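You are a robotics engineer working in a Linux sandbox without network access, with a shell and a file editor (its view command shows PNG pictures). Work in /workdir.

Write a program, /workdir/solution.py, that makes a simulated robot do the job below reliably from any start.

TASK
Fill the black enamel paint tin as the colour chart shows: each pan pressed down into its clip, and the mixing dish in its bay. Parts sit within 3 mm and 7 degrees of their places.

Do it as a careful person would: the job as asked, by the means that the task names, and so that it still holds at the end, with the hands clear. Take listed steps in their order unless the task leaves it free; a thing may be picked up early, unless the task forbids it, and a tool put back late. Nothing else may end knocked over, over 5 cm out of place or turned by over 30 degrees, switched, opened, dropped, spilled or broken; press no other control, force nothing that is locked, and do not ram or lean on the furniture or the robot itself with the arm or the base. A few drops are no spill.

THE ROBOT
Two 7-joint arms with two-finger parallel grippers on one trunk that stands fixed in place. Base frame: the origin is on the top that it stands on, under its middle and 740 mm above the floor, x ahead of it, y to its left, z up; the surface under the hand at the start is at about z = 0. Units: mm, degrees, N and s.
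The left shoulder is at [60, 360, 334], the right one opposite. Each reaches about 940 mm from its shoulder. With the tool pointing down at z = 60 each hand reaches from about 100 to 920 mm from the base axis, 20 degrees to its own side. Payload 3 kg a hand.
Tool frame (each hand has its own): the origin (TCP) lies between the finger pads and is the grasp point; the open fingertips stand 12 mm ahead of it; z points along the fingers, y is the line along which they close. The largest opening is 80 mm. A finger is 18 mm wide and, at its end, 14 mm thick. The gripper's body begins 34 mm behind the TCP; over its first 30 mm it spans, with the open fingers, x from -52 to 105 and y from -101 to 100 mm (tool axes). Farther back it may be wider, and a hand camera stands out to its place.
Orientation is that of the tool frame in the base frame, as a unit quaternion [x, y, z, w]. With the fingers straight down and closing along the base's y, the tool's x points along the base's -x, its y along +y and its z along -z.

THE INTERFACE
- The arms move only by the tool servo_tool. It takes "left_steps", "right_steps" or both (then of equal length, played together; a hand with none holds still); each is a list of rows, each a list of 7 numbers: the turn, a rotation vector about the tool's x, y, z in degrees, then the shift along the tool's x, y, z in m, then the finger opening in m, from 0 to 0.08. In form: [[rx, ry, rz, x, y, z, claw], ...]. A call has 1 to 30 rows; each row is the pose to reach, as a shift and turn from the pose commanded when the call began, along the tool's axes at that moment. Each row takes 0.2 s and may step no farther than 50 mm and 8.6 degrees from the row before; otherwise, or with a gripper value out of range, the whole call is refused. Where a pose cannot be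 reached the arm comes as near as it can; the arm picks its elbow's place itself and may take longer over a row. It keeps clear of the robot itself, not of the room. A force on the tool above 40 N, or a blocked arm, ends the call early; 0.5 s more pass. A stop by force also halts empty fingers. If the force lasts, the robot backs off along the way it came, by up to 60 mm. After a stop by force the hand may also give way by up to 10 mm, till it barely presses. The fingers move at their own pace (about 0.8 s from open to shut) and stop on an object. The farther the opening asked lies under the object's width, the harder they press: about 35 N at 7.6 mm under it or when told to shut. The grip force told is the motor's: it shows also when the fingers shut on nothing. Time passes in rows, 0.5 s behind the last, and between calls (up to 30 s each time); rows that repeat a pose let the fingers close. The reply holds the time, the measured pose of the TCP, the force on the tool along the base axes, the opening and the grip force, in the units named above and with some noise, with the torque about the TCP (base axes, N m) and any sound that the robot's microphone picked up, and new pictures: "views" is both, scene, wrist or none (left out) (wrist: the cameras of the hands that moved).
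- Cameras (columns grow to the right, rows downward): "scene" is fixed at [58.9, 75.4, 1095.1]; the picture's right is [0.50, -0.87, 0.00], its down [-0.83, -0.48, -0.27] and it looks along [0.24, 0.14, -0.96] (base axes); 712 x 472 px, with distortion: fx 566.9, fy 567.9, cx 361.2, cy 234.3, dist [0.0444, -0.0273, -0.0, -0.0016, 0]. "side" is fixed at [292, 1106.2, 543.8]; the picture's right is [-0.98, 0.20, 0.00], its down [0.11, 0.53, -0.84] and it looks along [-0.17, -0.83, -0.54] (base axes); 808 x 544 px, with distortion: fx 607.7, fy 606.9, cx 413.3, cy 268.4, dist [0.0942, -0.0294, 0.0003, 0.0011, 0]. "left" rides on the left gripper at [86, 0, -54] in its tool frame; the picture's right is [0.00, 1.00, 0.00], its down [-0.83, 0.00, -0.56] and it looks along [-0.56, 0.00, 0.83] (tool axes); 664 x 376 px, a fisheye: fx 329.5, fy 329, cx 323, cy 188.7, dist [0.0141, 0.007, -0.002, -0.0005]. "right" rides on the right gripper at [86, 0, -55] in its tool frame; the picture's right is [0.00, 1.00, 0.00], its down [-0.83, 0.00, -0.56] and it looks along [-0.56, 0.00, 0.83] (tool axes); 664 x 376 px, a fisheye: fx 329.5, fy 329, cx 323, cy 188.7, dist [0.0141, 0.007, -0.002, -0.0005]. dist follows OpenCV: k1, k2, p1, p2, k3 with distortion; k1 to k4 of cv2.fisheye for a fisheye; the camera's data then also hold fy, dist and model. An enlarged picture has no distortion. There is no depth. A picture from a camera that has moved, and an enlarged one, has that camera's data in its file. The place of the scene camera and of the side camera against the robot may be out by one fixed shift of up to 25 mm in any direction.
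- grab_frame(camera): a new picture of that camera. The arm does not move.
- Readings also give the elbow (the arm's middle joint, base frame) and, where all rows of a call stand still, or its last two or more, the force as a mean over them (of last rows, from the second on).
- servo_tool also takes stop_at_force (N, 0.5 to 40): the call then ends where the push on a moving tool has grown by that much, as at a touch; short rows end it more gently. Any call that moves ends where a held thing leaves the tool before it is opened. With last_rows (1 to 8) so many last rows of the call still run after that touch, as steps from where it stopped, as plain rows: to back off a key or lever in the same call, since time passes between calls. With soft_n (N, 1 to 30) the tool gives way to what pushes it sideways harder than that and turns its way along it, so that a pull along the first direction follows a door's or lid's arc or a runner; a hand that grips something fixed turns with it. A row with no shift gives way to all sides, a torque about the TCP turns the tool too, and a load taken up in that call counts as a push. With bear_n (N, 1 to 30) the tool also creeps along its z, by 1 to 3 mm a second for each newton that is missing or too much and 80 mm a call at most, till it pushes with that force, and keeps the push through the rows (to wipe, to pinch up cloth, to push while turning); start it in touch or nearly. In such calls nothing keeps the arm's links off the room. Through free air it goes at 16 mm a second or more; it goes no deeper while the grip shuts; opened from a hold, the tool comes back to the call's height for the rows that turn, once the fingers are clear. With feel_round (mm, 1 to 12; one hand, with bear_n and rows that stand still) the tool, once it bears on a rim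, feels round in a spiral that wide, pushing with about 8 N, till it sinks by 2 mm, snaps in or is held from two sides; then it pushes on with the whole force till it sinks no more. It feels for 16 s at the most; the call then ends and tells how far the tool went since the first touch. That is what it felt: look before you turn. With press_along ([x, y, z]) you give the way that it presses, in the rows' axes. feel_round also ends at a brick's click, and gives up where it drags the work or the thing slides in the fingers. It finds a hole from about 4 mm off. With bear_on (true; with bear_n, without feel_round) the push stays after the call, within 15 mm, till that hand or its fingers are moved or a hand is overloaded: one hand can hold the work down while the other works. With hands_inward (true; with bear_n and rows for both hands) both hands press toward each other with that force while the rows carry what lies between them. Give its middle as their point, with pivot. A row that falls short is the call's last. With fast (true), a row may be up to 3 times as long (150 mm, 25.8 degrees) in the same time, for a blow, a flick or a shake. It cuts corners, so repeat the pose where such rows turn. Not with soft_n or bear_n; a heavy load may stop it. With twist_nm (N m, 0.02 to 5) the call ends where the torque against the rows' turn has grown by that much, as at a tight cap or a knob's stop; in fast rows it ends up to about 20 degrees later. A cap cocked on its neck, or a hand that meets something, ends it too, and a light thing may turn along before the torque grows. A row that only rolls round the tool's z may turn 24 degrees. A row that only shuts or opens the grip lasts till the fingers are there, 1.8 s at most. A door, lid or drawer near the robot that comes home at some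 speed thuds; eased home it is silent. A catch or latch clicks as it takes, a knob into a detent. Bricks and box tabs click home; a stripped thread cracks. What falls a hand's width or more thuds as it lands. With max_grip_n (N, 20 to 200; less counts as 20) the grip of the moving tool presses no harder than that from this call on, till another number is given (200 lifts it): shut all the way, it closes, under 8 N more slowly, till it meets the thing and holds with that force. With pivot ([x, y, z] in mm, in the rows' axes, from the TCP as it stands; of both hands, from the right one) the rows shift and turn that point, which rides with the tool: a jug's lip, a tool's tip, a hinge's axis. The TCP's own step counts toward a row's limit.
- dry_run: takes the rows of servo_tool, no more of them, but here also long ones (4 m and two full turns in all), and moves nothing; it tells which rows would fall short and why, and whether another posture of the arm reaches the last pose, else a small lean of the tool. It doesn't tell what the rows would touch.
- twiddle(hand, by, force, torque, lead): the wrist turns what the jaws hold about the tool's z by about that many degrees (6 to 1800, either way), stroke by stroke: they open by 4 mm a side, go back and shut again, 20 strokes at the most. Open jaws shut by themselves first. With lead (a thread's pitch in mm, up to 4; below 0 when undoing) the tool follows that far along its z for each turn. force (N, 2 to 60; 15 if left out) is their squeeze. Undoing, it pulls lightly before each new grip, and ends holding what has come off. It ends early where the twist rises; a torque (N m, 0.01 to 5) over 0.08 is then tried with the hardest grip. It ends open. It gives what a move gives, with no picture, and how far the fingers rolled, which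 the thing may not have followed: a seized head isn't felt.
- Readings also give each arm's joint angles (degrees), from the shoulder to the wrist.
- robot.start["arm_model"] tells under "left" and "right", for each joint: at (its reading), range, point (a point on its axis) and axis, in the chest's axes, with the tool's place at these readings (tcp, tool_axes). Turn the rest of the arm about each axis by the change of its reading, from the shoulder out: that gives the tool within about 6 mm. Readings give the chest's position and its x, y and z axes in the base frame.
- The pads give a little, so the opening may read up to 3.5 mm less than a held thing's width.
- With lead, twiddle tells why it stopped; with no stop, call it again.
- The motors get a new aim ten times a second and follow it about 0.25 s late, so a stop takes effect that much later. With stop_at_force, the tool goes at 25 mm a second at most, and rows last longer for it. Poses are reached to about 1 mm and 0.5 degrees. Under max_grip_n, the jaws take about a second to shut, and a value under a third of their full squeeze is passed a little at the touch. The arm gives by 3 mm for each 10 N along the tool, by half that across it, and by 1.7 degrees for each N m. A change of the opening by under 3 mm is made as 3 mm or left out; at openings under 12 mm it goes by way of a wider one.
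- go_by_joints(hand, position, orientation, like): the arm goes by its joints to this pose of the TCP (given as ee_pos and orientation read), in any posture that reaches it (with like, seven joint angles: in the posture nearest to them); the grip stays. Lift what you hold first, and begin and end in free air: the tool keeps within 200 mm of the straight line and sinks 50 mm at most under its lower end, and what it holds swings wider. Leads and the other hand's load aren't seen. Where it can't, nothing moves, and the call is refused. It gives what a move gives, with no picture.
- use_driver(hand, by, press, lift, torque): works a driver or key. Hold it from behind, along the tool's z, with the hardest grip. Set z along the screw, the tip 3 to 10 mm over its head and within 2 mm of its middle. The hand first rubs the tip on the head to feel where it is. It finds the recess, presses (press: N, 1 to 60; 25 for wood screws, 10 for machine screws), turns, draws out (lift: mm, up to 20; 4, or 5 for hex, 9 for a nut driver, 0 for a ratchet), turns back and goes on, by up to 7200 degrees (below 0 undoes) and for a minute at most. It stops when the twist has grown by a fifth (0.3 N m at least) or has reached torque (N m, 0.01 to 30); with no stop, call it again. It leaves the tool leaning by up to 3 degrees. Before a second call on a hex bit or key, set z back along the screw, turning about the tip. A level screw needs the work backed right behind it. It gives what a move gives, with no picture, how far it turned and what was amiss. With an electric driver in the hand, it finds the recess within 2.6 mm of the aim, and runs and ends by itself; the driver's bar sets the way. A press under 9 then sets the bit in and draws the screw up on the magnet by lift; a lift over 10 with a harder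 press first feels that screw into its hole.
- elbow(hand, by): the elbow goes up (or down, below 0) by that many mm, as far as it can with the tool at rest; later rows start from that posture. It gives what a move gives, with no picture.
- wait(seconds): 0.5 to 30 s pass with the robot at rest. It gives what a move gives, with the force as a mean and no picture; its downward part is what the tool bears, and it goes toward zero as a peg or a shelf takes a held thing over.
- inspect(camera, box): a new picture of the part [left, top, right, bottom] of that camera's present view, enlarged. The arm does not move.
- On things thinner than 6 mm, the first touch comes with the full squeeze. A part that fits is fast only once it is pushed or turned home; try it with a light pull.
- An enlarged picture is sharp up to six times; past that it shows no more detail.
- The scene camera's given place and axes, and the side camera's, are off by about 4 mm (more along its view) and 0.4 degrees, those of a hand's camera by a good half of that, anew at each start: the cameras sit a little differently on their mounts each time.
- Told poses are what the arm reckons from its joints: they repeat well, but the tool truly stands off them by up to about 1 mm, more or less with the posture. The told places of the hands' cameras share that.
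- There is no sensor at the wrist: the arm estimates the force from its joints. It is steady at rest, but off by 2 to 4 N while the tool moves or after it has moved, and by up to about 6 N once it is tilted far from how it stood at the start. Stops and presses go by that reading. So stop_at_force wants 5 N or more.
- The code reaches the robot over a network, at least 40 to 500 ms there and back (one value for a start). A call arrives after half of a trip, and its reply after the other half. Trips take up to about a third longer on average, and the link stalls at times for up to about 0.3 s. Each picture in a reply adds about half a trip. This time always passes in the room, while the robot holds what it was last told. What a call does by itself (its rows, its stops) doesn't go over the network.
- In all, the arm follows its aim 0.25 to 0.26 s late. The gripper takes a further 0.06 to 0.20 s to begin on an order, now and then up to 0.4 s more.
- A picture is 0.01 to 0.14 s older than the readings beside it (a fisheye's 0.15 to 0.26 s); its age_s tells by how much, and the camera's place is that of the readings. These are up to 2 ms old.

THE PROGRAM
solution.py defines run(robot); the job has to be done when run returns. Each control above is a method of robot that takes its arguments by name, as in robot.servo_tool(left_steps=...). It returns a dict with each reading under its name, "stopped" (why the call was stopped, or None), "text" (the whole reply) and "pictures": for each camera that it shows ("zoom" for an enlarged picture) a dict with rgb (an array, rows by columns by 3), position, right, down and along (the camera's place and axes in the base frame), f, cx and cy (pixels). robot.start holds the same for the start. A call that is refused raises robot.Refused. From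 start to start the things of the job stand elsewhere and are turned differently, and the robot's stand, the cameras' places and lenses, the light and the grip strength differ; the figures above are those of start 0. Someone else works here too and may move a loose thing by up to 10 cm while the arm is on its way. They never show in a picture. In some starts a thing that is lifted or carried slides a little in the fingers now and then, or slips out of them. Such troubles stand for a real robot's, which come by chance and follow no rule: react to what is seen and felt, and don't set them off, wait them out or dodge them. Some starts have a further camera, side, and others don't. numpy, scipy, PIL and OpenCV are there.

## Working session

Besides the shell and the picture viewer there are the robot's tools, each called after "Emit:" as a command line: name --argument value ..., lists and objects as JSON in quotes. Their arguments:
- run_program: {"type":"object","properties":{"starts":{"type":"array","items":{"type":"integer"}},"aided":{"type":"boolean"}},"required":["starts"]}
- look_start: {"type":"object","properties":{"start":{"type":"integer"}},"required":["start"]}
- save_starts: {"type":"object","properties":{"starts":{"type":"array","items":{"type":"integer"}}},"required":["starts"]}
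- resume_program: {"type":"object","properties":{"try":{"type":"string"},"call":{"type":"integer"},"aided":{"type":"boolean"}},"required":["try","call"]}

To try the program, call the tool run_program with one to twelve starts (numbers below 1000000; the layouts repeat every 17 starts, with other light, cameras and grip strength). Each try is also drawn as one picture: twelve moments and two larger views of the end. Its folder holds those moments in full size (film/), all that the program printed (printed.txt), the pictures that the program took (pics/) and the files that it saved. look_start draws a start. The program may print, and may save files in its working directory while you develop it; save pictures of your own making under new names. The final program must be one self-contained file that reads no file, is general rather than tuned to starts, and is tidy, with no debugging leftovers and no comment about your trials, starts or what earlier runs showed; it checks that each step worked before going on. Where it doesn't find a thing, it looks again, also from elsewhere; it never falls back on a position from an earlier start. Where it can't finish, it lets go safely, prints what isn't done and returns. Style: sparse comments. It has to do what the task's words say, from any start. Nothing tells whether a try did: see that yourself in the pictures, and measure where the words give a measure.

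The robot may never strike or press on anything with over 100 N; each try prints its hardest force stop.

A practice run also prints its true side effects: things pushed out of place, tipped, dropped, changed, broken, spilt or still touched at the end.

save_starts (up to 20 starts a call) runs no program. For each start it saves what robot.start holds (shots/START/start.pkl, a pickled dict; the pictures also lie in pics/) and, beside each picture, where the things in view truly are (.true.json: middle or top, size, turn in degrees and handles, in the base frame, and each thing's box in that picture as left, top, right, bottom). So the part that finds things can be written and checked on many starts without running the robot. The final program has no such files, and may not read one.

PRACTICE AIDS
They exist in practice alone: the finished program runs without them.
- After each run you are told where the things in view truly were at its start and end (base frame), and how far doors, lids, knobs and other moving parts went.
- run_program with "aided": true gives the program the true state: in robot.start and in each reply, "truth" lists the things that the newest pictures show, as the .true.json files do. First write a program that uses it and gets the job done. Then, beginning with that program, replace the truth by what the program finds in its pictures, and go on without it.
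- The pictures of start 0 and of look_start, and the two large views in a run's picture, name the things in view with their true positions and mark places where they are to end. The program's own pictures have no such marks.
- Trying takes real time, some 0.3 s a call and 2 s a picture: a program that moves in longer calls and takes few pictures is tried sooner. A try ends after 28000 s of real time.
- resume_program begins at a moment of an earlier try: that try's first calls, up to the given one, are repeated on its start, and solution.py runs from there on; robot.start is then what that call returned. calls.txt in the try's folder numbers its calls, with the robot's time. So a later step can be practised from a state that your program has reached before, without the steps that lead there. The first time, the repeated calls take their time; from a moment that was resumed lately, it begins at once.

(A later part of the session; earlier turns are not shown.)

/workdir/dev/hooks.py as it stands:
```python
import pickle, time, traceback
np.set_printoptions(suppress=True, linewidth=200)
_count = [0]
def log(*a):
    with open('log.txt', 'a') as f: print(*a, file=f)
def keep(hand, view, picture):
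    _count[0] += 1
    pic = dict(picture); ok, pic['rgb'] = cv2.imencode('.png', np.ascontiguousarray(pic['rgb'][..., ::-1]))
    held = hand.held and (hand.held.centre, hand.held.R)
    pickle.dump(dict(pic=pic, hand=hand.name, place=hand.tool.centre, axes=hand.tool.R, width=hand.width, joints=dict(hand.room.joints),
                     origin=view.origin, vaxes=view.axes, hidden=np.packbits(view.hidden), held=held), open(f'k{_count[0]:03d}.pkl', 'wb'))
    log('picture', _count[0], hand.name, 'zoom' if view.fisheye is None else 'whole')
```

```bash
cd /workdir && wc -l src/* && cat dev/build.sh dev/final.sh dev/ed.py dev/ev.sh
```

```text
    38 src/00_head.py
   160 src/10_body.py
   150 src/20_room.py
    58 src/30_camera.py
   127 src/35_shape.py
   214 src/40_things.py
    72 src/45_clutter.py
   188 src/60_hand.py
   361 src/70_bench.py
   254 src/80_plan.py
   341 src/90_job.py
  1963 total
#!/bin/bash
# dev build: build.sh [extra main file]
cd /workdir; cat src/*.py dev/hooks.py "$@" > solution.py; python3 -m py_compile solution.py && echo built
#!/bin/bash
# final build: the sources without their log lines
cd /workdir; cat src/*.py | grep -v -E '^\s*(if .*: )?(log|keep)\(' | python3 -c "import sys; sys.stdout.write(sys.stdin.read().rstrip()+'\n')" > ${1:-solution.py}; python3 -m py_compile ${1:-solution.py} && echo built final
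import re
def sub(f,a,b):
    p='/workdir/src/'+f; s=open(p).read(); assert s.count(a)>=1,(f,a[:60]); open(p,'w').write(s.replace(a,b))
def fn(f,name,new):
    """replace a method/function (by name) with new text"""
    p='/workdir/src/'+f; s=open(p).read(); m=re.search(r'^( *)def '+name+r'\(',s,re.M); assert m,(f,name)
    e=re.search(r'\n\n+(?= {0,%d}\S)|\n*\Z'%len(m[1]),s[m.start():]); end=m.start()+e.start()
    open(p,'w').write(s[:m.start()]+new.strip('\n')+s[end:] if new.strip() else s[:m.start()].rstrip('\n')+s[end:])
#!/bin/bash
# ev.sh RUN_startS [from line] : compact event list
tail -n +1 /workdir/runs/$1/log.txt | grep -n -E "TROUBLE|no route|no view|== |examine|^block|DROP|SHORT|CRASH" | grep -v ":dry" | awk -F: -v a=${2:-0} -v b=${3:-99999} '$1>=a && $1<=b' | sed 's/np.float64//g; s/array//g; s/np.int64//g; s/Grasp(spin=\([-0-9]*\), lean=(*\([-0-9]*\)[^[]*) /s\1l\2 /; s/Touch([^[]*) //; s/[()]//g; s/\.,/,/g; s/\. / /g; s/\.\]/]/g; s/  */ /g; s/TROUBLE/T/; s/examine/ex/' | cut -c1-80 | tr '\n' '|'; echo
```

```bash
cd /workdir && cat src/80_plan.py
```

```text
# ---------------------------------------------------------------- choosing grasps

DEPTH, SHALLOW = 5.2, 3.0
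# A part held by its sides has to be let go this far above its place, as the fingers then meet the tin's rim.
DROP = 4.5
PAD = sheet(np.array([0, 0, 2.7]), (18, 19), 0.5, turn('x', 90)).reshape(-1, 3)
LENGTHWISE, ACROSS, ANY_WAY = (0, 180), (90, 270), (0, 90, 180, 270)
ASKEW = tuple(spin + skew for spin in LENGTHWISE for skew in (-15, 15, 45, 60, 75, 105, 120, 135))
EASY, LEANING = (0, 10), (0, 10, -10, 20, -20, 30, 40, 45, 50)


@dataclass(frozen=True)
class Grasp:
    """Spin 0 and 180 close along the part's length; the shift is toward the hand's back."""
    spin: float
    lean: float
    shift: float = 0.0
    depth: float = DEPTH
    margin: float = 4.0

    def tool(self, part, pose):
        yaw = yaw_of(pose.R) + self.spin
        R = pointing_down(yaw, self.lean)
        top = pose.centre + part.size[2] * UP + turn('z', yaw)[:, 0] * self.shift
        return Pose(top - self.depth * UP - tip(PAD @ R.T, self.depth), R)

    def opening(self, part):
        return part.span(self.spin) + self.margin

    def cost(self):
        skew = wrap(self.spin, 90)
        return ((self.lean / 12) ** 2 + np.sqrt(3 * abs(self.shift)) + (6 + (skew / 15) ** 2 if skew else 0)
                + 2 * (self.depth < DEPTH) - (self.margin - 4) / 2)


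@dataclass(frozen=True)
class Touch:
    """The shut fingertips on a part's top, or the lower finger alone of the rolled and wide open hand."""
    spin: float
    lean: float
    roll: float = 0.0
    shift: float = 0.0

    def tool(self, part, pose):
        yaw = yaw_of(pose.R) + self.spin
        R = pointing_down(yaw, self.lean, self.roll)
        top = pose.centre + part.size[2] * UP + turn('z', yaw)[:, 0] * self.shift
        return Pose(top - tip((PAD + [0, 55 * np.sign(self.roll), 0]) @ R.T, 0.3), R)

    def opening(self, part):
        return 80 if self.roll else 0

    def cost(self):
        return (self.lean / 12) ** 2 + 6 * bool(self.roll) + abs(self.shift) / 2


def tip(points, depth):
    """The middle of the lowest points, at the height of the very lowest."""
    low = points[:, 2].min()
    return np.r_[points[points[:, 2] <= low + depth, :2].mean(0), low]


def grasps(spins, leans, shifts=(0,), depth=DEPTH, margin=4.0):
    return [Grasp(*option, depth, margin) for option in product(spins, leans, shifts)]


def rolling(part):
    """How far to lift a tumbled pan's x side to bring its paint up a quarter turn, and the grasps that allow it."""
    tilt, depth = (55, 9) if part.shape is TIPPED else (75, 6.5)
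    leans = np.arange(tilt - 25, 51, 10)
    return tilt, grasps((0,), leans, (0, 3), depth, 8) + grasps((180,), leans - tilt, (0, -3), depth, 8)


def touches(spins, leans, rolls=(0,), shifts=(0,)):
    return [Touch(*option) for option in product(spins, leans, rolls, shifts)]


def arc(pose, heading, bend, count):
    """Poses 15 mm apart, from a pose on along a heading in its own frame."""
    poses = [pose]
    for _ in range(count):
        poses.append(poses[-1].moved(poses[-1].R @ turn('z', heading + bend / 2)[:, 0] * 15, bend))
    return poses


def hover(tool):
    return tool.moved(12 * UP - 30 * tool.R[:, 2])


@dataclass
class Reach:
    cost: float
    choice: object
    posture: np.ndarray


def by_cost(reaches):
    return sorted(reaches, key=lambda reach: reach.cost)


class Planner:
    def __init__(self, bench):
        self.bench, self.room = bench, bench.room
        self.failures = []

    def failed(self, hand, tool):
        """How often the hand has failed at this place; failures in other attitudes count less."""
        return sum(1 if norm((tool.R - old.R).ravel()) < 0.4 else 0.4 for name, old in self.failures
                   if name == hand.name and norm(tool.centre - old.centre) < 10)

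    def follow(self, hand, tools, q, opening, ignore):
        """Follows the poses from the given postures; gives the new ones and their two clearances."""
        near, ok = hand.arm.solve(np.array([t.centre for t in tools]), np.array([t.R for t in tools]), q, 25, 0.3)
        gap, spare = self.room.clearance(hand.arm, near, opening, ignore=ignore, other=PARK)
        return near, np.where(ok & (np.abs(near - q).max(1) < 35), gap, -1), spare

    def reaches(self, hand, tools, opening, ignore):
        """The postures from which the hand can come down to each pose, best first."""
        room, hovers = self.room, [hover(tool) for tool in tools]
        fit = np.flatnonzero(np.minimum(*(room.hand_gaps(poses, opening, ignore) for poses in (tools, hovers))) > 0)
        if not len(fit):
            return []
        q, index = hand.arm.postures([tools[k].centre for k in fit], [tools[k].R for k in fit])
        index, gap, strain = fit[index], np.full(len(q), 30.0), hand.arm.strain(q)
        for poses in (tools, [tool.moved(12 * UP) for tool in tools], hovers):
            q, index, gap, strain = (values[gap > 0] for values in (q, index, gap, strain))
            if not len(q):
                return []
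            q, here, spare = self.follow(hand, [poses[k] for k in index], q, opening, ignore)
            gap = np.minimum(gap, here)
        failed = [self.failed(hand, tools[k]) for k in index]
        cost = (np.maximum(strain, hand.arm.strain(q)) + 14 * np.exp(-gap / 2) + np.abs(q - hand.joints).max(1) / 60
                - spare.clip(max=0) / 2 + 15 * np.array(failed) ** 2)
        return by_cost(Reach(cost[k], index[k], q[k]) for k in np.flatnonzero(gap > 0)
                       if not room.was_refused(hand.arm, q[k]))

    def picks(self, hand, part, options, pose=None):
        """The same for grasps of a part, where it lies or in another pose."""
        found = []
        for opening in {grasp.opening(part) for grasp in options}:
            alike = [grasp for grasp in options if grasp.opening(part) == opening]
            tools = [grasp.tool(part, pose or part.pose) for grasp in alike]
            found += [Reach(reach.cost + alike[reach.choice].cost(), alike[reach.choice], reach.posture)
                      for reach in self.reaches(hand, tools, opening, (part,))]
        return by_cost(found)

    def direct(self, hand, part, index, leans, shifts=(0,), pose=None):
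        """Picks after which the same grasp can put the part in its place: by its ends, if there is room for that."""
        place, options = self.bench.place(index), grasps(LENGTHWISE, leans, shifts)
        tools = [grasp.tool(part, place) for grasp in grasps(LENGTHWISE, LEANING)]
        if self.room.hand_gaps(tools, part.span(0) + 5, ('tin',)).max() < 1.5:
            place, options = place.moved(DROP * UP), grasps(ACROSS, leans, shifts, SHALLOW)
        picks = self.picks(hand, part, options, pose)
        if not picks:
            return []
        tools = [grasp.tool(part, place) for grasp in options]
        ends = self.reaches(hand, tools, options[0].opening(part) + 1, ('tin',))
        costs = {(options[end.choice].lean, options[end.choice].shift): end.cost for end in ends[::-1]}
        return by_cost(Reach(pick.cost + costs[key], pick.choice, pick.posture) for pick in picks
                       if (key := (pick.choice.lean, pick.choice.shift)) in costs)

    def free(self, part, centres):
        """How far each place on the bench is from everything but the part itself."""
        points = centres * [1, 1, 0] + 6 * UP
        others = [solid for key, solids in self.room.solids.items() if key is not part for solid in solids]
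        return np.min([thing.distance(points) for thing in (*others, self.bench.clutter)], 0)

    def landings(self, part, near):
        """Open places amid the work to put a part down: the nearest first, the tight ones last."""
        spots = sheet(np.array([300, 150, 0.0]), (360, 800), 20).reshape(-1, 3)
        spots = spots[self.bench.is_inside(spots) & (self.free(part, spots) > part.size[1] / 2 + 10)]
        while len(spots):
            room = self.free(part, spots)
            spot = spots[np.argmin(norm(spots - near) - 2 * room.clip(max=70) + 999 * (room < part.size[1] / 2 + 22))]
            spots = spots[norm(spots - spot) > 70]
            yield spot

    def staged(self, hand, part, index, grasp, limit):
        """A pose to put the part down in with this grasp, from which it can go to its place, or else be rolled."""
        goal = part.pose if index is None else self.bench.place(index)
        for spot in islice(self.landings(part, (part.pose.centre + goal.centre) / 2), 12):
            poses = [Pose(spot, turn('z', yaw)) for yaw in range(0, 360, 45)]
            reaches = self.reaches(hand, [grasp.tool(part, pose) for pose in poses], grasp.opening(part) + 1, (part,))
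            good = list(dict.fromkeys(reach.choice for reach in reaches if reach.cost < limit))
            for choice, taker in product(good[:3], self.bench.hands.values()):
                picks = (self.picks(taker, part, rolling(part)[1], poses[choice]) if index is None
                         else self.direct(taker, part, index, LEANING, pose=poses[choice]))
                if picks and picks[0].cost < limit + 5:
                    return poses[choice]
        return None

    def roll(self, hand, part):
        """Picks of a tumbled pan, and poses to put it down in from which it tips onto its next face."""
        tilt, options = rolling(part)
        picks = [pick for pick in self.picks(hand, part, options) if pick.cost < 50]
        edge = part.size[0] / 2 * np.sin(np.radians(tilt)) * UP
        for spot in islice(self.landings(part, part.pose.centre), 10):
            poses = [Pose(spot + edge, turn('z', yaw) @ turn('y', -tilt)) for yaw in range(0, 360, 30)]
            for grasp in dict.fromkeys(pick.choice for pick in picks):
                hold = part.pose.inverse() @ grasp.tool(part, part.pose)
                reaches = self.reaches(hand, [pose @ hold for pose in poses], grasp.opening(part), (part,))
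                if reaches and reaches[0].cost < 25:
                    return [pick for pick in picks if pick.choice == grasp], poses
        return None

    def pulls(self, part):
        """Ways over the bench to where the part can be grasped, the shortest first."""
        edge = sheet(np.zeros(3), part.size[:2], part.size[0] / 4).reshape(-1, 3)
        least = min(self.free(part, part.pose(edge)).min() - 0.5, 3)
        for count in (1, 2, 3, 5, 7, 9):
            found = []
            for heading, bend in product(range(0, 360, 30), (0, -4, 4) if count > 3 else (0,)):
                way = arc(part.pose, heading, bend, count)
                swept = np.array([pose(edge) for pose in way])
                if self.free(part, swept).min() > least and self.bench.is_inside(way[-1].centre, 25):
                    costs = [picks[0].cost for hand in self.bench.hands.values()
                             if (picks := self.picks(hand, part, grasps(ANY_WAY, LEANING), way[-1]))]
                    found.append(Reach(min(costs, default=np.inf), way, None))
            yield from (pull.choice for pull in by_cost(found)[:4] if pull.cost < 20)

    def any_picks(self, hand, part):
        """Every way to take a part up, also askew or off its middle."""
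        leans = (*LEANING, 55)
        if part.shape is DISH:
            options = grasps(LENGTHWISE, leans) + grasps(ACROSS, leans, range(-36, 37, 12))
        else:
            options = grasps(ANY_WAY, leans, (0, -4, 4)) + grasps(ASKEW, (0, 20, 40, 50, 55), (0, 4))
        if part.stray:
            options += [replace(grasp, depth=depth, margin=8) for grasp in options for depth in (DEPTH, SHALLOW)]
        return self.picks(hand, part, options)

    def is_clear(self, part):
        """Whether a part lies clear of all else, and so flat."""
        return self.free(part, sheet(part.pose.centre, part.size[:2], 3, part.pose.R)).min() > 0

    def slide(self, hands, part, limit):
        """A hand, its ways to press on a pan's top, and the poses to draw the pan through."""
        options = (touches(range(0, 360, 15), (0, 20, -20, 40))
                   + touches(range(0, 360, 10), (30, 40), (-12, 12), (0, 3.5)))
        presses = {hand: [pick for pick in self.picks(hand, part, options) if pick.cost < limit][:30] for hand in hands}
        for way, hand in ((way, hand) for way in self.pulls(part) for hand in hands) if any(presses.values()) else ():
            if found := [pick for pick in presses[hand] if self.can_draw(hand, part, pick, way)]:
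                return hand, found, way
        return None

    def can_draw(self, hand, part, pick, way):
        stops, q = [pick.choice.tool(part, pose) for pose in way], pick.posture[None]
        for stop in stops + [hover(stops[-1])]:
            q, gap, _ = self.follow(hand, [stop], q, pick.choice.opening(part), (part,))
            if gap[0] <= 0:
                return False
        return True
```

```bash
cd /workdir && cat src/90_job.py
```

```text
# ---------------------------------------------------------------- the job

NAMES = [f'pan {k + 1} of the {row} row' for row in ('upper', 'lower') for k in range(8)] + ['the dish']
NUDGES = [(0, 0), (0, 0), (0.9, 0), (-0.9, 0), (0, 1.2), (0, -1.2), (1.8, 0), (-1.8, 0)]


class Job:
    def __init__(self, robot):
        self.bench = Bench(robot)
        self.planner = Planner(self.bench)
        self.attempt = None
        self.tries, self.jammed = Counter(), set()

    def approach(self, hand, reaches):
        self.bench.use(hand)
        for reach in reaches[:6]:
            if not self.bench.room.was_refused(hand.arm, reach.posture) and hand.travel(reach.posture):
                return reach.choice
        raise Trouble('there is no way to get there')

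    def has_room(self, hand, tool, opening, ignore):
        gaps = self.bench.room.hand_gaps([tool, tool.moved(12 * UP)], opening, (ignore,))
        return gaps.min() > -0.3 and hand.reaches(tool)

    def come_down(self, hand, part, picks):
        """Goes over a part, measures it and gives the tool's pose for the grasp."""
        opening = picks[0].choice.opening(part)
        hand.grip(opening)
        self.attempt = (hand.name, picks[0].choice.tool(part, part.pose))
        grasp = self.approach(hand, [pick for pick in picks if pick.choice.opening(part) == opening])
        self.attempt = (hand.name, grasp.tool(part, part.pose))
        if not part.stray:
            self.bench.sight(hand, part)
        for shift in (0, 1.5, -1.5):
            tool = replace(grasp, shift=grasp.shift + shift).tool(part, part.pose)
            if self.has_room(hand, tool, opening, part):
                hand.move(tool.moved(12 * UP), hold=1)
                return tool
        raise Trouble('there is no room for the fingers')

    def pick(self, hand, part, picks):
        tool, span = self.come_down(hand, part, picks), part.span(picks[0].choice.spin)
        hand.move(tool, 2, hold=1, stop_at_force=7)
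        log('there', (hand.tool.centre - tool.centre).round(2))
        if norm(hand.tool.centre - tool.centre) > min(1.5 + self.planner.failed(hand, tool), 3):
            raise Trouble('the hand did not get to the part')
        hand.grip(max(span - 8, 0) if span < norm(part.size[:2]) else 10)
        if not hand.holds() or hand.width > span + 1.5 + 2 * part.stray:
            hand.grip(span + 4)
            raise Trouble('the fingers did not close on the part')
        hand.take(part, tool.inverse() @ part.pose, span)
        self.bench.take_out(part)
        self.lift(hand, tool)

    def lift(self, hand, tool):
        hand.back_off(tool.moved(14 * UP), 4)
        hand.move(hover(tool))
        if hand.part and not hand.holds():
            raise Trouble('the part was lost')

    def carry(self, hand, poses, ignore=()):
        """Takes the held part over one of the poses and tells which."""
        tools = [pose @ hand.held.inverse() for pose in poses]
        choice = self.approach(hand, self.planner.reaches(hand, tools, hand.span + 5, ignore))
        self.attempt = (hand.name, tools[choice])
        if not hand.holds():
            raise Trouble('the part was lost')
        return choice

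    def release(self, hand):
        """Eases off any push, lets go and lifts the fingers clear."""
        rest = Pose(hand.aim.centre * [1, 1, 0] + hand.tool.centre[2] * UP, hand.aim.R)
        if rest.centre[2] > hand.aim.centre[2] + 1:
            hand.back_off(rest, 3)
        hand.grip(hand.span + 5)
        part, hand.part, pose = hand.part, None, hand.tool @ hand.held
        part.pose = Pose(pose.centre, turn('z', yaw_of(pose.R)))
        self.bench.loose.append(part)
        self.bench.refresh()
        hand.back_off(rest.moved(12 * UP), 4)
        return rest

    def insert(self, hand, index):
        bench, part = self.bench, hand.part
        across = hand.span == part.size[0]
        poses = [bench.place(index).moved(DROP * across * UP, spin) for spin in LENGTHWISE]
        spin = LENGTHWISE[self.carry(hand, poses, ('tin',))]
        for count, nudge in enumerate(NUDGES):
            if index != BAY and hand.sight_held() < 0.5 and count:
                break
            bench.sight_tin(hand, index)
            seat = bench.place(index)
            tool = seat.moved(seat.R[:, :2] @ nudge, spin) @ hand.held.inverse()
            if not self.has_room(hand, tool.moved(DROP * across * UP), hand.span, 'tin'):
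                raise Trouble('the place is out of reach')
            height = self.lower(hand, tool, (8,) if across or index == BAY else (8, 26))
            if height < (DROP + 0.7 if across else 4.2 if index == BAY else 3.3):
                rest, part.stray = self.release(hand), True
                self.press(hand, part, index, 0 if across else 16)
                bench.fill(index, part)
                return self.lift(hand, rest)
            self.lift(hand, tool.moved(3 * UP))
        raise Trouble('the part does not go in')

    def lower(self, hand, tool, forces):
        """Takes the held part down into its place, pushes it home and tells how far above it stays."""
        hand.move(tool.moved(17 * UP), hold=2)
        for force in forces:
            hand.glide(tool.moved(-0.45 * force * UP), 1.2 if force < 10 else 0.8, stop_at_force=force)
            height = hand.tool.centre[2] - tool.centre[2]
            log('seat', force, (hand.tool.centre - tool.centre).round(2))
            if not hand.holds():
                raise Trouble('the part was lost')
            if height > 8.5:
                raise Trouble('something lies in the place')
            if height > 4.6:
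                break
        return height

    def press(self, hand, part, index, opening):
        """Presses a part home with the fingertips, and feels whether it is down."""
        self.jammed.add(index)
        hand.grip(opening)
        if hand.holds():
            hand.grip(45)
            raise Trouble('the part stands up between the fingers')
        touch = Pose(self.bench.place(index)(part.size[2] * UP) - tip(PAD @ hand.aim.R.T, 0.6), hand.aim.R)
        hand.move(touch.moved(7 * UP), 4)
        for force in (12,) if index == BAY else (24, 33):
            hand.glide(touch.moved(-0.5 * force * UP), 0.8, stop_at_force=force)
            height = hand.tool.centre[2] - touch.centre[2]
            log('press', force, (hand.tool.centre - touch.centre).round(2))
            if height < 0.75:
                break
        hand.back_off(touch.moved(7 * UP), 4)
        if not -2.5 < height < 1.3:
            raise Trouble('the part is not down in its place')

    def set_down(self, hand, poses, becomes=None):
        part, askew = hand.part, hand.span == norm(hand.part.size[:2])
        tool = poses[self.carry(hand, poses)] @ hand.held.inverse()
        if not hand.reaches(tool):
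            raise Trouble('the spot is out of reach')
        hand.move(tool.moved(26 * UP))
        hand.glide(tool.moved(-5 * UP), 1.5, stop_at_force=6)
        if hand.tool.centre[2] - tool.centre[2] > TRAY + 4.5:
            raise Trouble('something is in the way')
        rest = self.release(hand)
        part.shape = becomes or part.shape
        part.pose.centre[2] = TRAY * (rest.centre[2] - tool.centre[2] > TRAY - 1.5)
        self.lift(hand, rest)
        if askew or part.stray or part.shape is DISH:
            self.bench.look_about(part.pose.centre)

    def slide(self, hand, part, picks, way):
        """Draws a pan out of a tight spot under a fingertip."""
        tool = self.come_down(hand, part, picks)
        if not hand.glide(tool.moved(-7 * UP), 1, stop_at_force=5):
            raise Trouble('the pan was not under the fingers')
        hand.move(Pose(tool.centre * [1, 1, 0] + (hand.tool.centre[2] - 2) * UP, tool.R), 1)
        pressing = way[0].inverse() @ hand.aim
        for pose in way[1:]:
            hand.move(pose @ pressing, 2)
        part.pose = way[-1] @ way[0].inverse() @ part.pose
        self.bench.refresh()
        self.lift(hand, hand.aim)
        self.bench.look_about((way[0].centre + way[-1].centre) / 2)
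        if any(norm(other.pose.centre - way[0].centre) < 6 for other in self.bench.loose):
            raise Trouble('the pan did not follow')

    def press_home(self, hands, index, part):
        """Finishes a part that already lies in its place."""
        if index is None or index in self.jammed or not self.bench.is_at(part, index, 3):
            return False
        opening, place = 16 * (index == BAY), self.bench.place(index)
        tools = [touch.tool(part, place) for touch in touches(LENGTHWISE if index == BAY else ANY_WAY, LEANING)]
        for hand in hands:
            if reaches := self.planner.reaches(hand, tools, opening, ('tin', part)):
                log('== press', index, hand.name)
                self.tries[index] += 1
                hand.grip(opening)
                tool = tools[self.approach(hand, reaches)]
                hand.move(tool.moved(14 * UP))
                self.press(hand, part, index, opening)
                self.bench.fill(index, part)
                self.lift(hand, tool)
                return True
        return False

    def fit_directly(self, hands, parts, limit, leans, shifts=(0,)):
        for hand, (index, part) in product(hands, parts.items()):
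            picks = self.planner.direct(hand, part, index, leans, shifts)
            if picks and picks[0].cost < limit:
                log('== direct', index, hand.name, picks[0].choice, round(picks[0].cost), part.pose.centre.round(1))
                self.tries[index] += 1
                self.jammed.discard(index)
                self.pick(hand, part, picks)
                self.insert(hand, index)
                return True
        return False

    def bring_out(self, hands, index, part, limit):
        """Moves a part to where it is easier to take."""
        found = [(picks, hand) for hand in hands if (picks := self.planner.any_picks(hand, part))]
        for picks, hand in sorted(found, key=lambda pair: pair[0][0].cost):
            grasp = picks[0].choice
            if picks[0].cost < limit and (pose := self.planner.staged(hand, part, index, grasp, min(limit, 60))):
                log('== stage', index, hand.name, grasp, round(picks[0].cost), part.pose.centre.round(1), pose.centre)
                self.tries[index] += 1
                self.pick(hand, part, [pick for pick in picks if pick.choice.lean == grasp.lean])
                self.set_down(hand, [pose, pose.moved(spin=180)])
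                return True
        easiest = min((picks[0].cost for picks, _ in found), default=np.inf)
        if index == BAY or part.stray or easiest < (20 if self.tries[index] < 2 else 70):
            return False
        if plan := self.planner.slide(hands, part, limit + 5):
            hand, picks, way = plan
            log('== slide', index, hand.name, picks[0].choice, round(picks[0].cost), part.pose.centre.round(1), way[-1].centre.round())
            self.tries[index] += 1
            self.slide(hand, part, picks, way)
        return bool(plan)

    def rescue(self, hands, index, part):
        """Puts a stray down in the open, rolling it over if it is tumbled."""
        self.tries[index] += 1
        part = self.bench.examine(part.pose.centre, 0.9)
        if not part:
            return True
        self.bench.misses.append(part.pose.centre)
        for hand in hands if part.shape in (FLIPPED, TIPPED) and self.planner.is_clear(part) else ():
            if plan := self.planner.roll(hand, part):
                log('== roll', hand.name, plan[0][0].choice, part.size, part.pose.centre.round(1), plan[1][0].centre.round())
                self.pick(hand, part, plan[0])
                self.set_down(hand, plan[1], TIPPED if part.shape is FLIPPED else PAN)
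                return True
        return any(self.bring_out(hands, BAY if part.shape is DISH else None, part, limit) for limit in (30, 60, 130))

    def advance(self, hands, parts):
        """Does the easiest thing that brings one of the parts on; tells whether there was any."""
        return (self.fit_directly(hands, parts, 20, EASY) or self.fit_directly(hands, parts, 26, LEANING)
                or any(self.fit_directly(hands, parts, limit + 12, LEANING, (0, -3, 3))
                       or any(self.bring_out(hands, *item, limit) for item in parts.items())
                       for limit in (25, 45, 80, 130)))

    def recover(self):
        """Lifts the hand, looks at where it was and puts down what it still holds."""
        bench, hand = self.bench, self.bench.hand
        spot, lost = hand.tool.centre, hand.part and not hand.holds()
        if lost:
            hand.part = None
        if spot[2] < 48:
            hand.back_off(hand.tool.moved(14 * UP), 4)
            hand.glide(hover(hand.aim.moved(-6 * UP)))
        if lost:
            source = hand.taken[1].centre
            bench.search(np.linspace(spot, source, int(norm(spot - source) / 120) + 2))
        elif bench.room.clutter:
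            bench.look_about(spot)
        if hand.part:
            landings = list(islice(self.planner.landings(hand.part, bench.aside(spot, 100)), 5))
            self.set_down(hand, [Pose(landing, turn('z', yaw)) for landing in landings for yaw in range(0, 360, 45)])
            if bench.is_short():
                bench.examine(spot, 0.8)

    def step(self):
        """Does the next thing: strays first, the dish last. Tells whether there was any."""
        bench = self.bench
        if not bench.room.clutter:
            return False
        hands = sorted(bench.hands.values(), key=lambda hand: hand is not bench.hand)
        todo = [(index, part) for index, part in [*bench.wanted().items(), *product([None], bench.nameless())]
                if self.tries[index] < (24 if index is None else 10)]
        if any(self.press_home(hands, *item) or self.rescue(hands, *item) for item in todo if item[1].stray):
            return True
        parts = {index: part for index, part in todo if not part.stray and not bench.is_covered(index)}
        dish = {BAY: parts.pop(BAY)} if BAY in parts else {}
        return self.advance(hands, parts) or self.advance(hands, dish)

    def rethink(self, attempt):
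        """Looks again for whatever is missing or could not be reached."""
        bench = self.bench
        if not bench.room.clutter:
            return bench.survey(40 * attempt)
        for part in bench.wanted().values():
            bench.look_about(part.pose.centre)
        bench.search(bench.tin([[-60, 30, 0], [60, 30, 0], [0, 120, 0]]), max(0.95 - 0.08 * attempt, 0.8))
        bench.room.refused.clear()
        self.planner.failures.clear()

    def work(self):
        """Goes on till the tin is seen to be right or nothing more helps; gives the places still in doubt."""
        bench, idle, checks, troubles, troubled = self.bench, Counter(), 0, 0, False
        while troubles < 30:
            try:
                if troubled:
                    self.recover()
                    troubled = False
                if self.step():
                    continue
                if (done := len(bench.filled)) < len(PLACES) and idle[done] < 4:
                    idle[done] += 1
                    self.rethink(idle[done] - 1)
                    continue
                faults, checks = bench.check(), checks + 1
                if not faults or checks > 2:
                    return faults
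                bench.filled -= faults
                self.jammed -= faults
                bench.look_about(bench.tin.centre)
            except Exception as trouble:
                log('TROUBLE', trouble, '' if isinstance(trouble, Trouble) else 'CRASH ' + traceback.format_exc())
                print(f'A step failed ({trouble}); looking again.')
                self.planner.failures += [self.attempt] * bool(self.attempt)
                self.attempt, troubled, troubles = None, True, troubles + 1
        return bench.filled

    def let_go(self):
        """Lowers whatever a hand still holds till it touches, and takes both hands away."""
        for hand in self.bench.hands.values():
            with suppress(Trouble, hand.robot.Refused):
                if hand.part and hand.holds():
                    for _ in range(12):
                        if hand.glide(hand.aim.moved(-50 * UP), 2, stop_at_force=6):
                            break
                    self.lift(hand, self.release(hand))
        for hand in self.bench.hands.values():
            with suppress(Trouble, hand.robot.Refused):
                hand.park()


def run(robot):
    job = Job(robot)
    doubtful = job.work()
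    job.let_go()
    missing = [name for index, name in enumerate(NAMES) if index not in job.bench.filled]
    if missing:
        print('Not in the tin:', ', '.join(missing))
    if doubtful:
        print('Put in, but not seen as the chart shows:', ', '.join(NAMES[index] for index in sorted(doubtful)))
    if not missing and not doubtful:
        print('The tin is filled as the chart shows.')
```

```bash
cd /workdir && cat dev/t_foot.py; ls runs | tail -14; cat runs/029_start124/printed.txt; cat runs/029_start133/printed.txt; ls runs/029_start133 runs/029_start133/film; ls runs/029_start133/pics | tail -5
```

```text
import sys; sys.path.insert(0,'/workdir/dev')
from t_plan import *
def alone(s,xy,yaw,index=13):
    B=bench(s); B.area+=list(B.tin(S.PLACES)); w=B.wanted(); p=w[index]
    for k,q in w.items():
        if k not in (index,16): B.fill(k,q)
    p.pose=S.Pose(np.array([*xy,0.]),S.turn('z',yaw)); B.refresh()
    return B,S.Planner(B),p
if __name__=='__main__':
    B,P,p=alone(5,(165,362),171)
    t=time.time()
    print([[(round(r.cost),r.choice) for r in P.any_picks(h,p)[:1]] for h in B.hands.values()], P.slide(list(B.hands.values()),p,135), time.time()-t)
    def top(opts,n=12):
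        g=np.array([min(B.room.hand_gaps([t:=o.tool(p,p.pose),t.moved(12*S.UP),S.hover(t)],o.opening(p),(p,))) for o in opts])
        good=[opts[k] for k in np.argsort(-g) if g[k]>0]
        print(len(opts),len(good),'best gap',g.max().round(1),opts[g.argmax()])
        for h in B.hands.values():
            seen=[]
            for r in P.picks(h,p,good) if good else ():
                if r.choice not in seen and len(seen)<n: seen.append(r.choice); print('  ',h.name,round(r.cost),r.choice,g[opts.index(r.choice)].round(1))
    top([S.Grasp(a+b,l,sh,d) for a in (0,180) for b in (0,-15,15) for l in (45,47.5,50,52.5,55,-25,-30) for sh in (-8,-6,0,4,6,8) for d in (5.2,3)],5)
    top([S.Touch(a,l,r,sh) for a in range(0,360,10) for l in (30,40,-25,-30) for r in (0,-6,6,-12,12,-18,18) for sh in (-7,0,3.5,7)],5)
028_start116
028_start117
029_start119
029_start121
029_start122
029_start123
029_start124
029_start126
029_start127
029_start130
029_start131
029_start132
029_start133
029_start135
A step failed (there is no room for the fingers); looking again.
A step failed (the part is not where it was); looking again.
A step failed (there is no room for the fingers); looking again.
Not in the tin: pan 6 of the lower row
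A step failed (the part is not where it was); looking again.
A step failed (there is no way to get there); looking again.
A step failed (there is no way to get there); looking again.
A step failed (the part is not down in its place); looking again.
The tin is filled as the chart shows.
runs/029_start133:
calls.txt
film
film.png
pics
printed.txt
solution.py

runs/029_start133/film:
00_0s.png
01_37s.png
02_79s.png
03_162s.png
04_230s.png
05_322s.png
06_444s.png
07_609s.png
08_792s.png
09_977s.png
10_1141s.png
11_1304s.png
789_zoom.png
802_right.json
802_right.png
803_zoom.json
803_zoom.png
```

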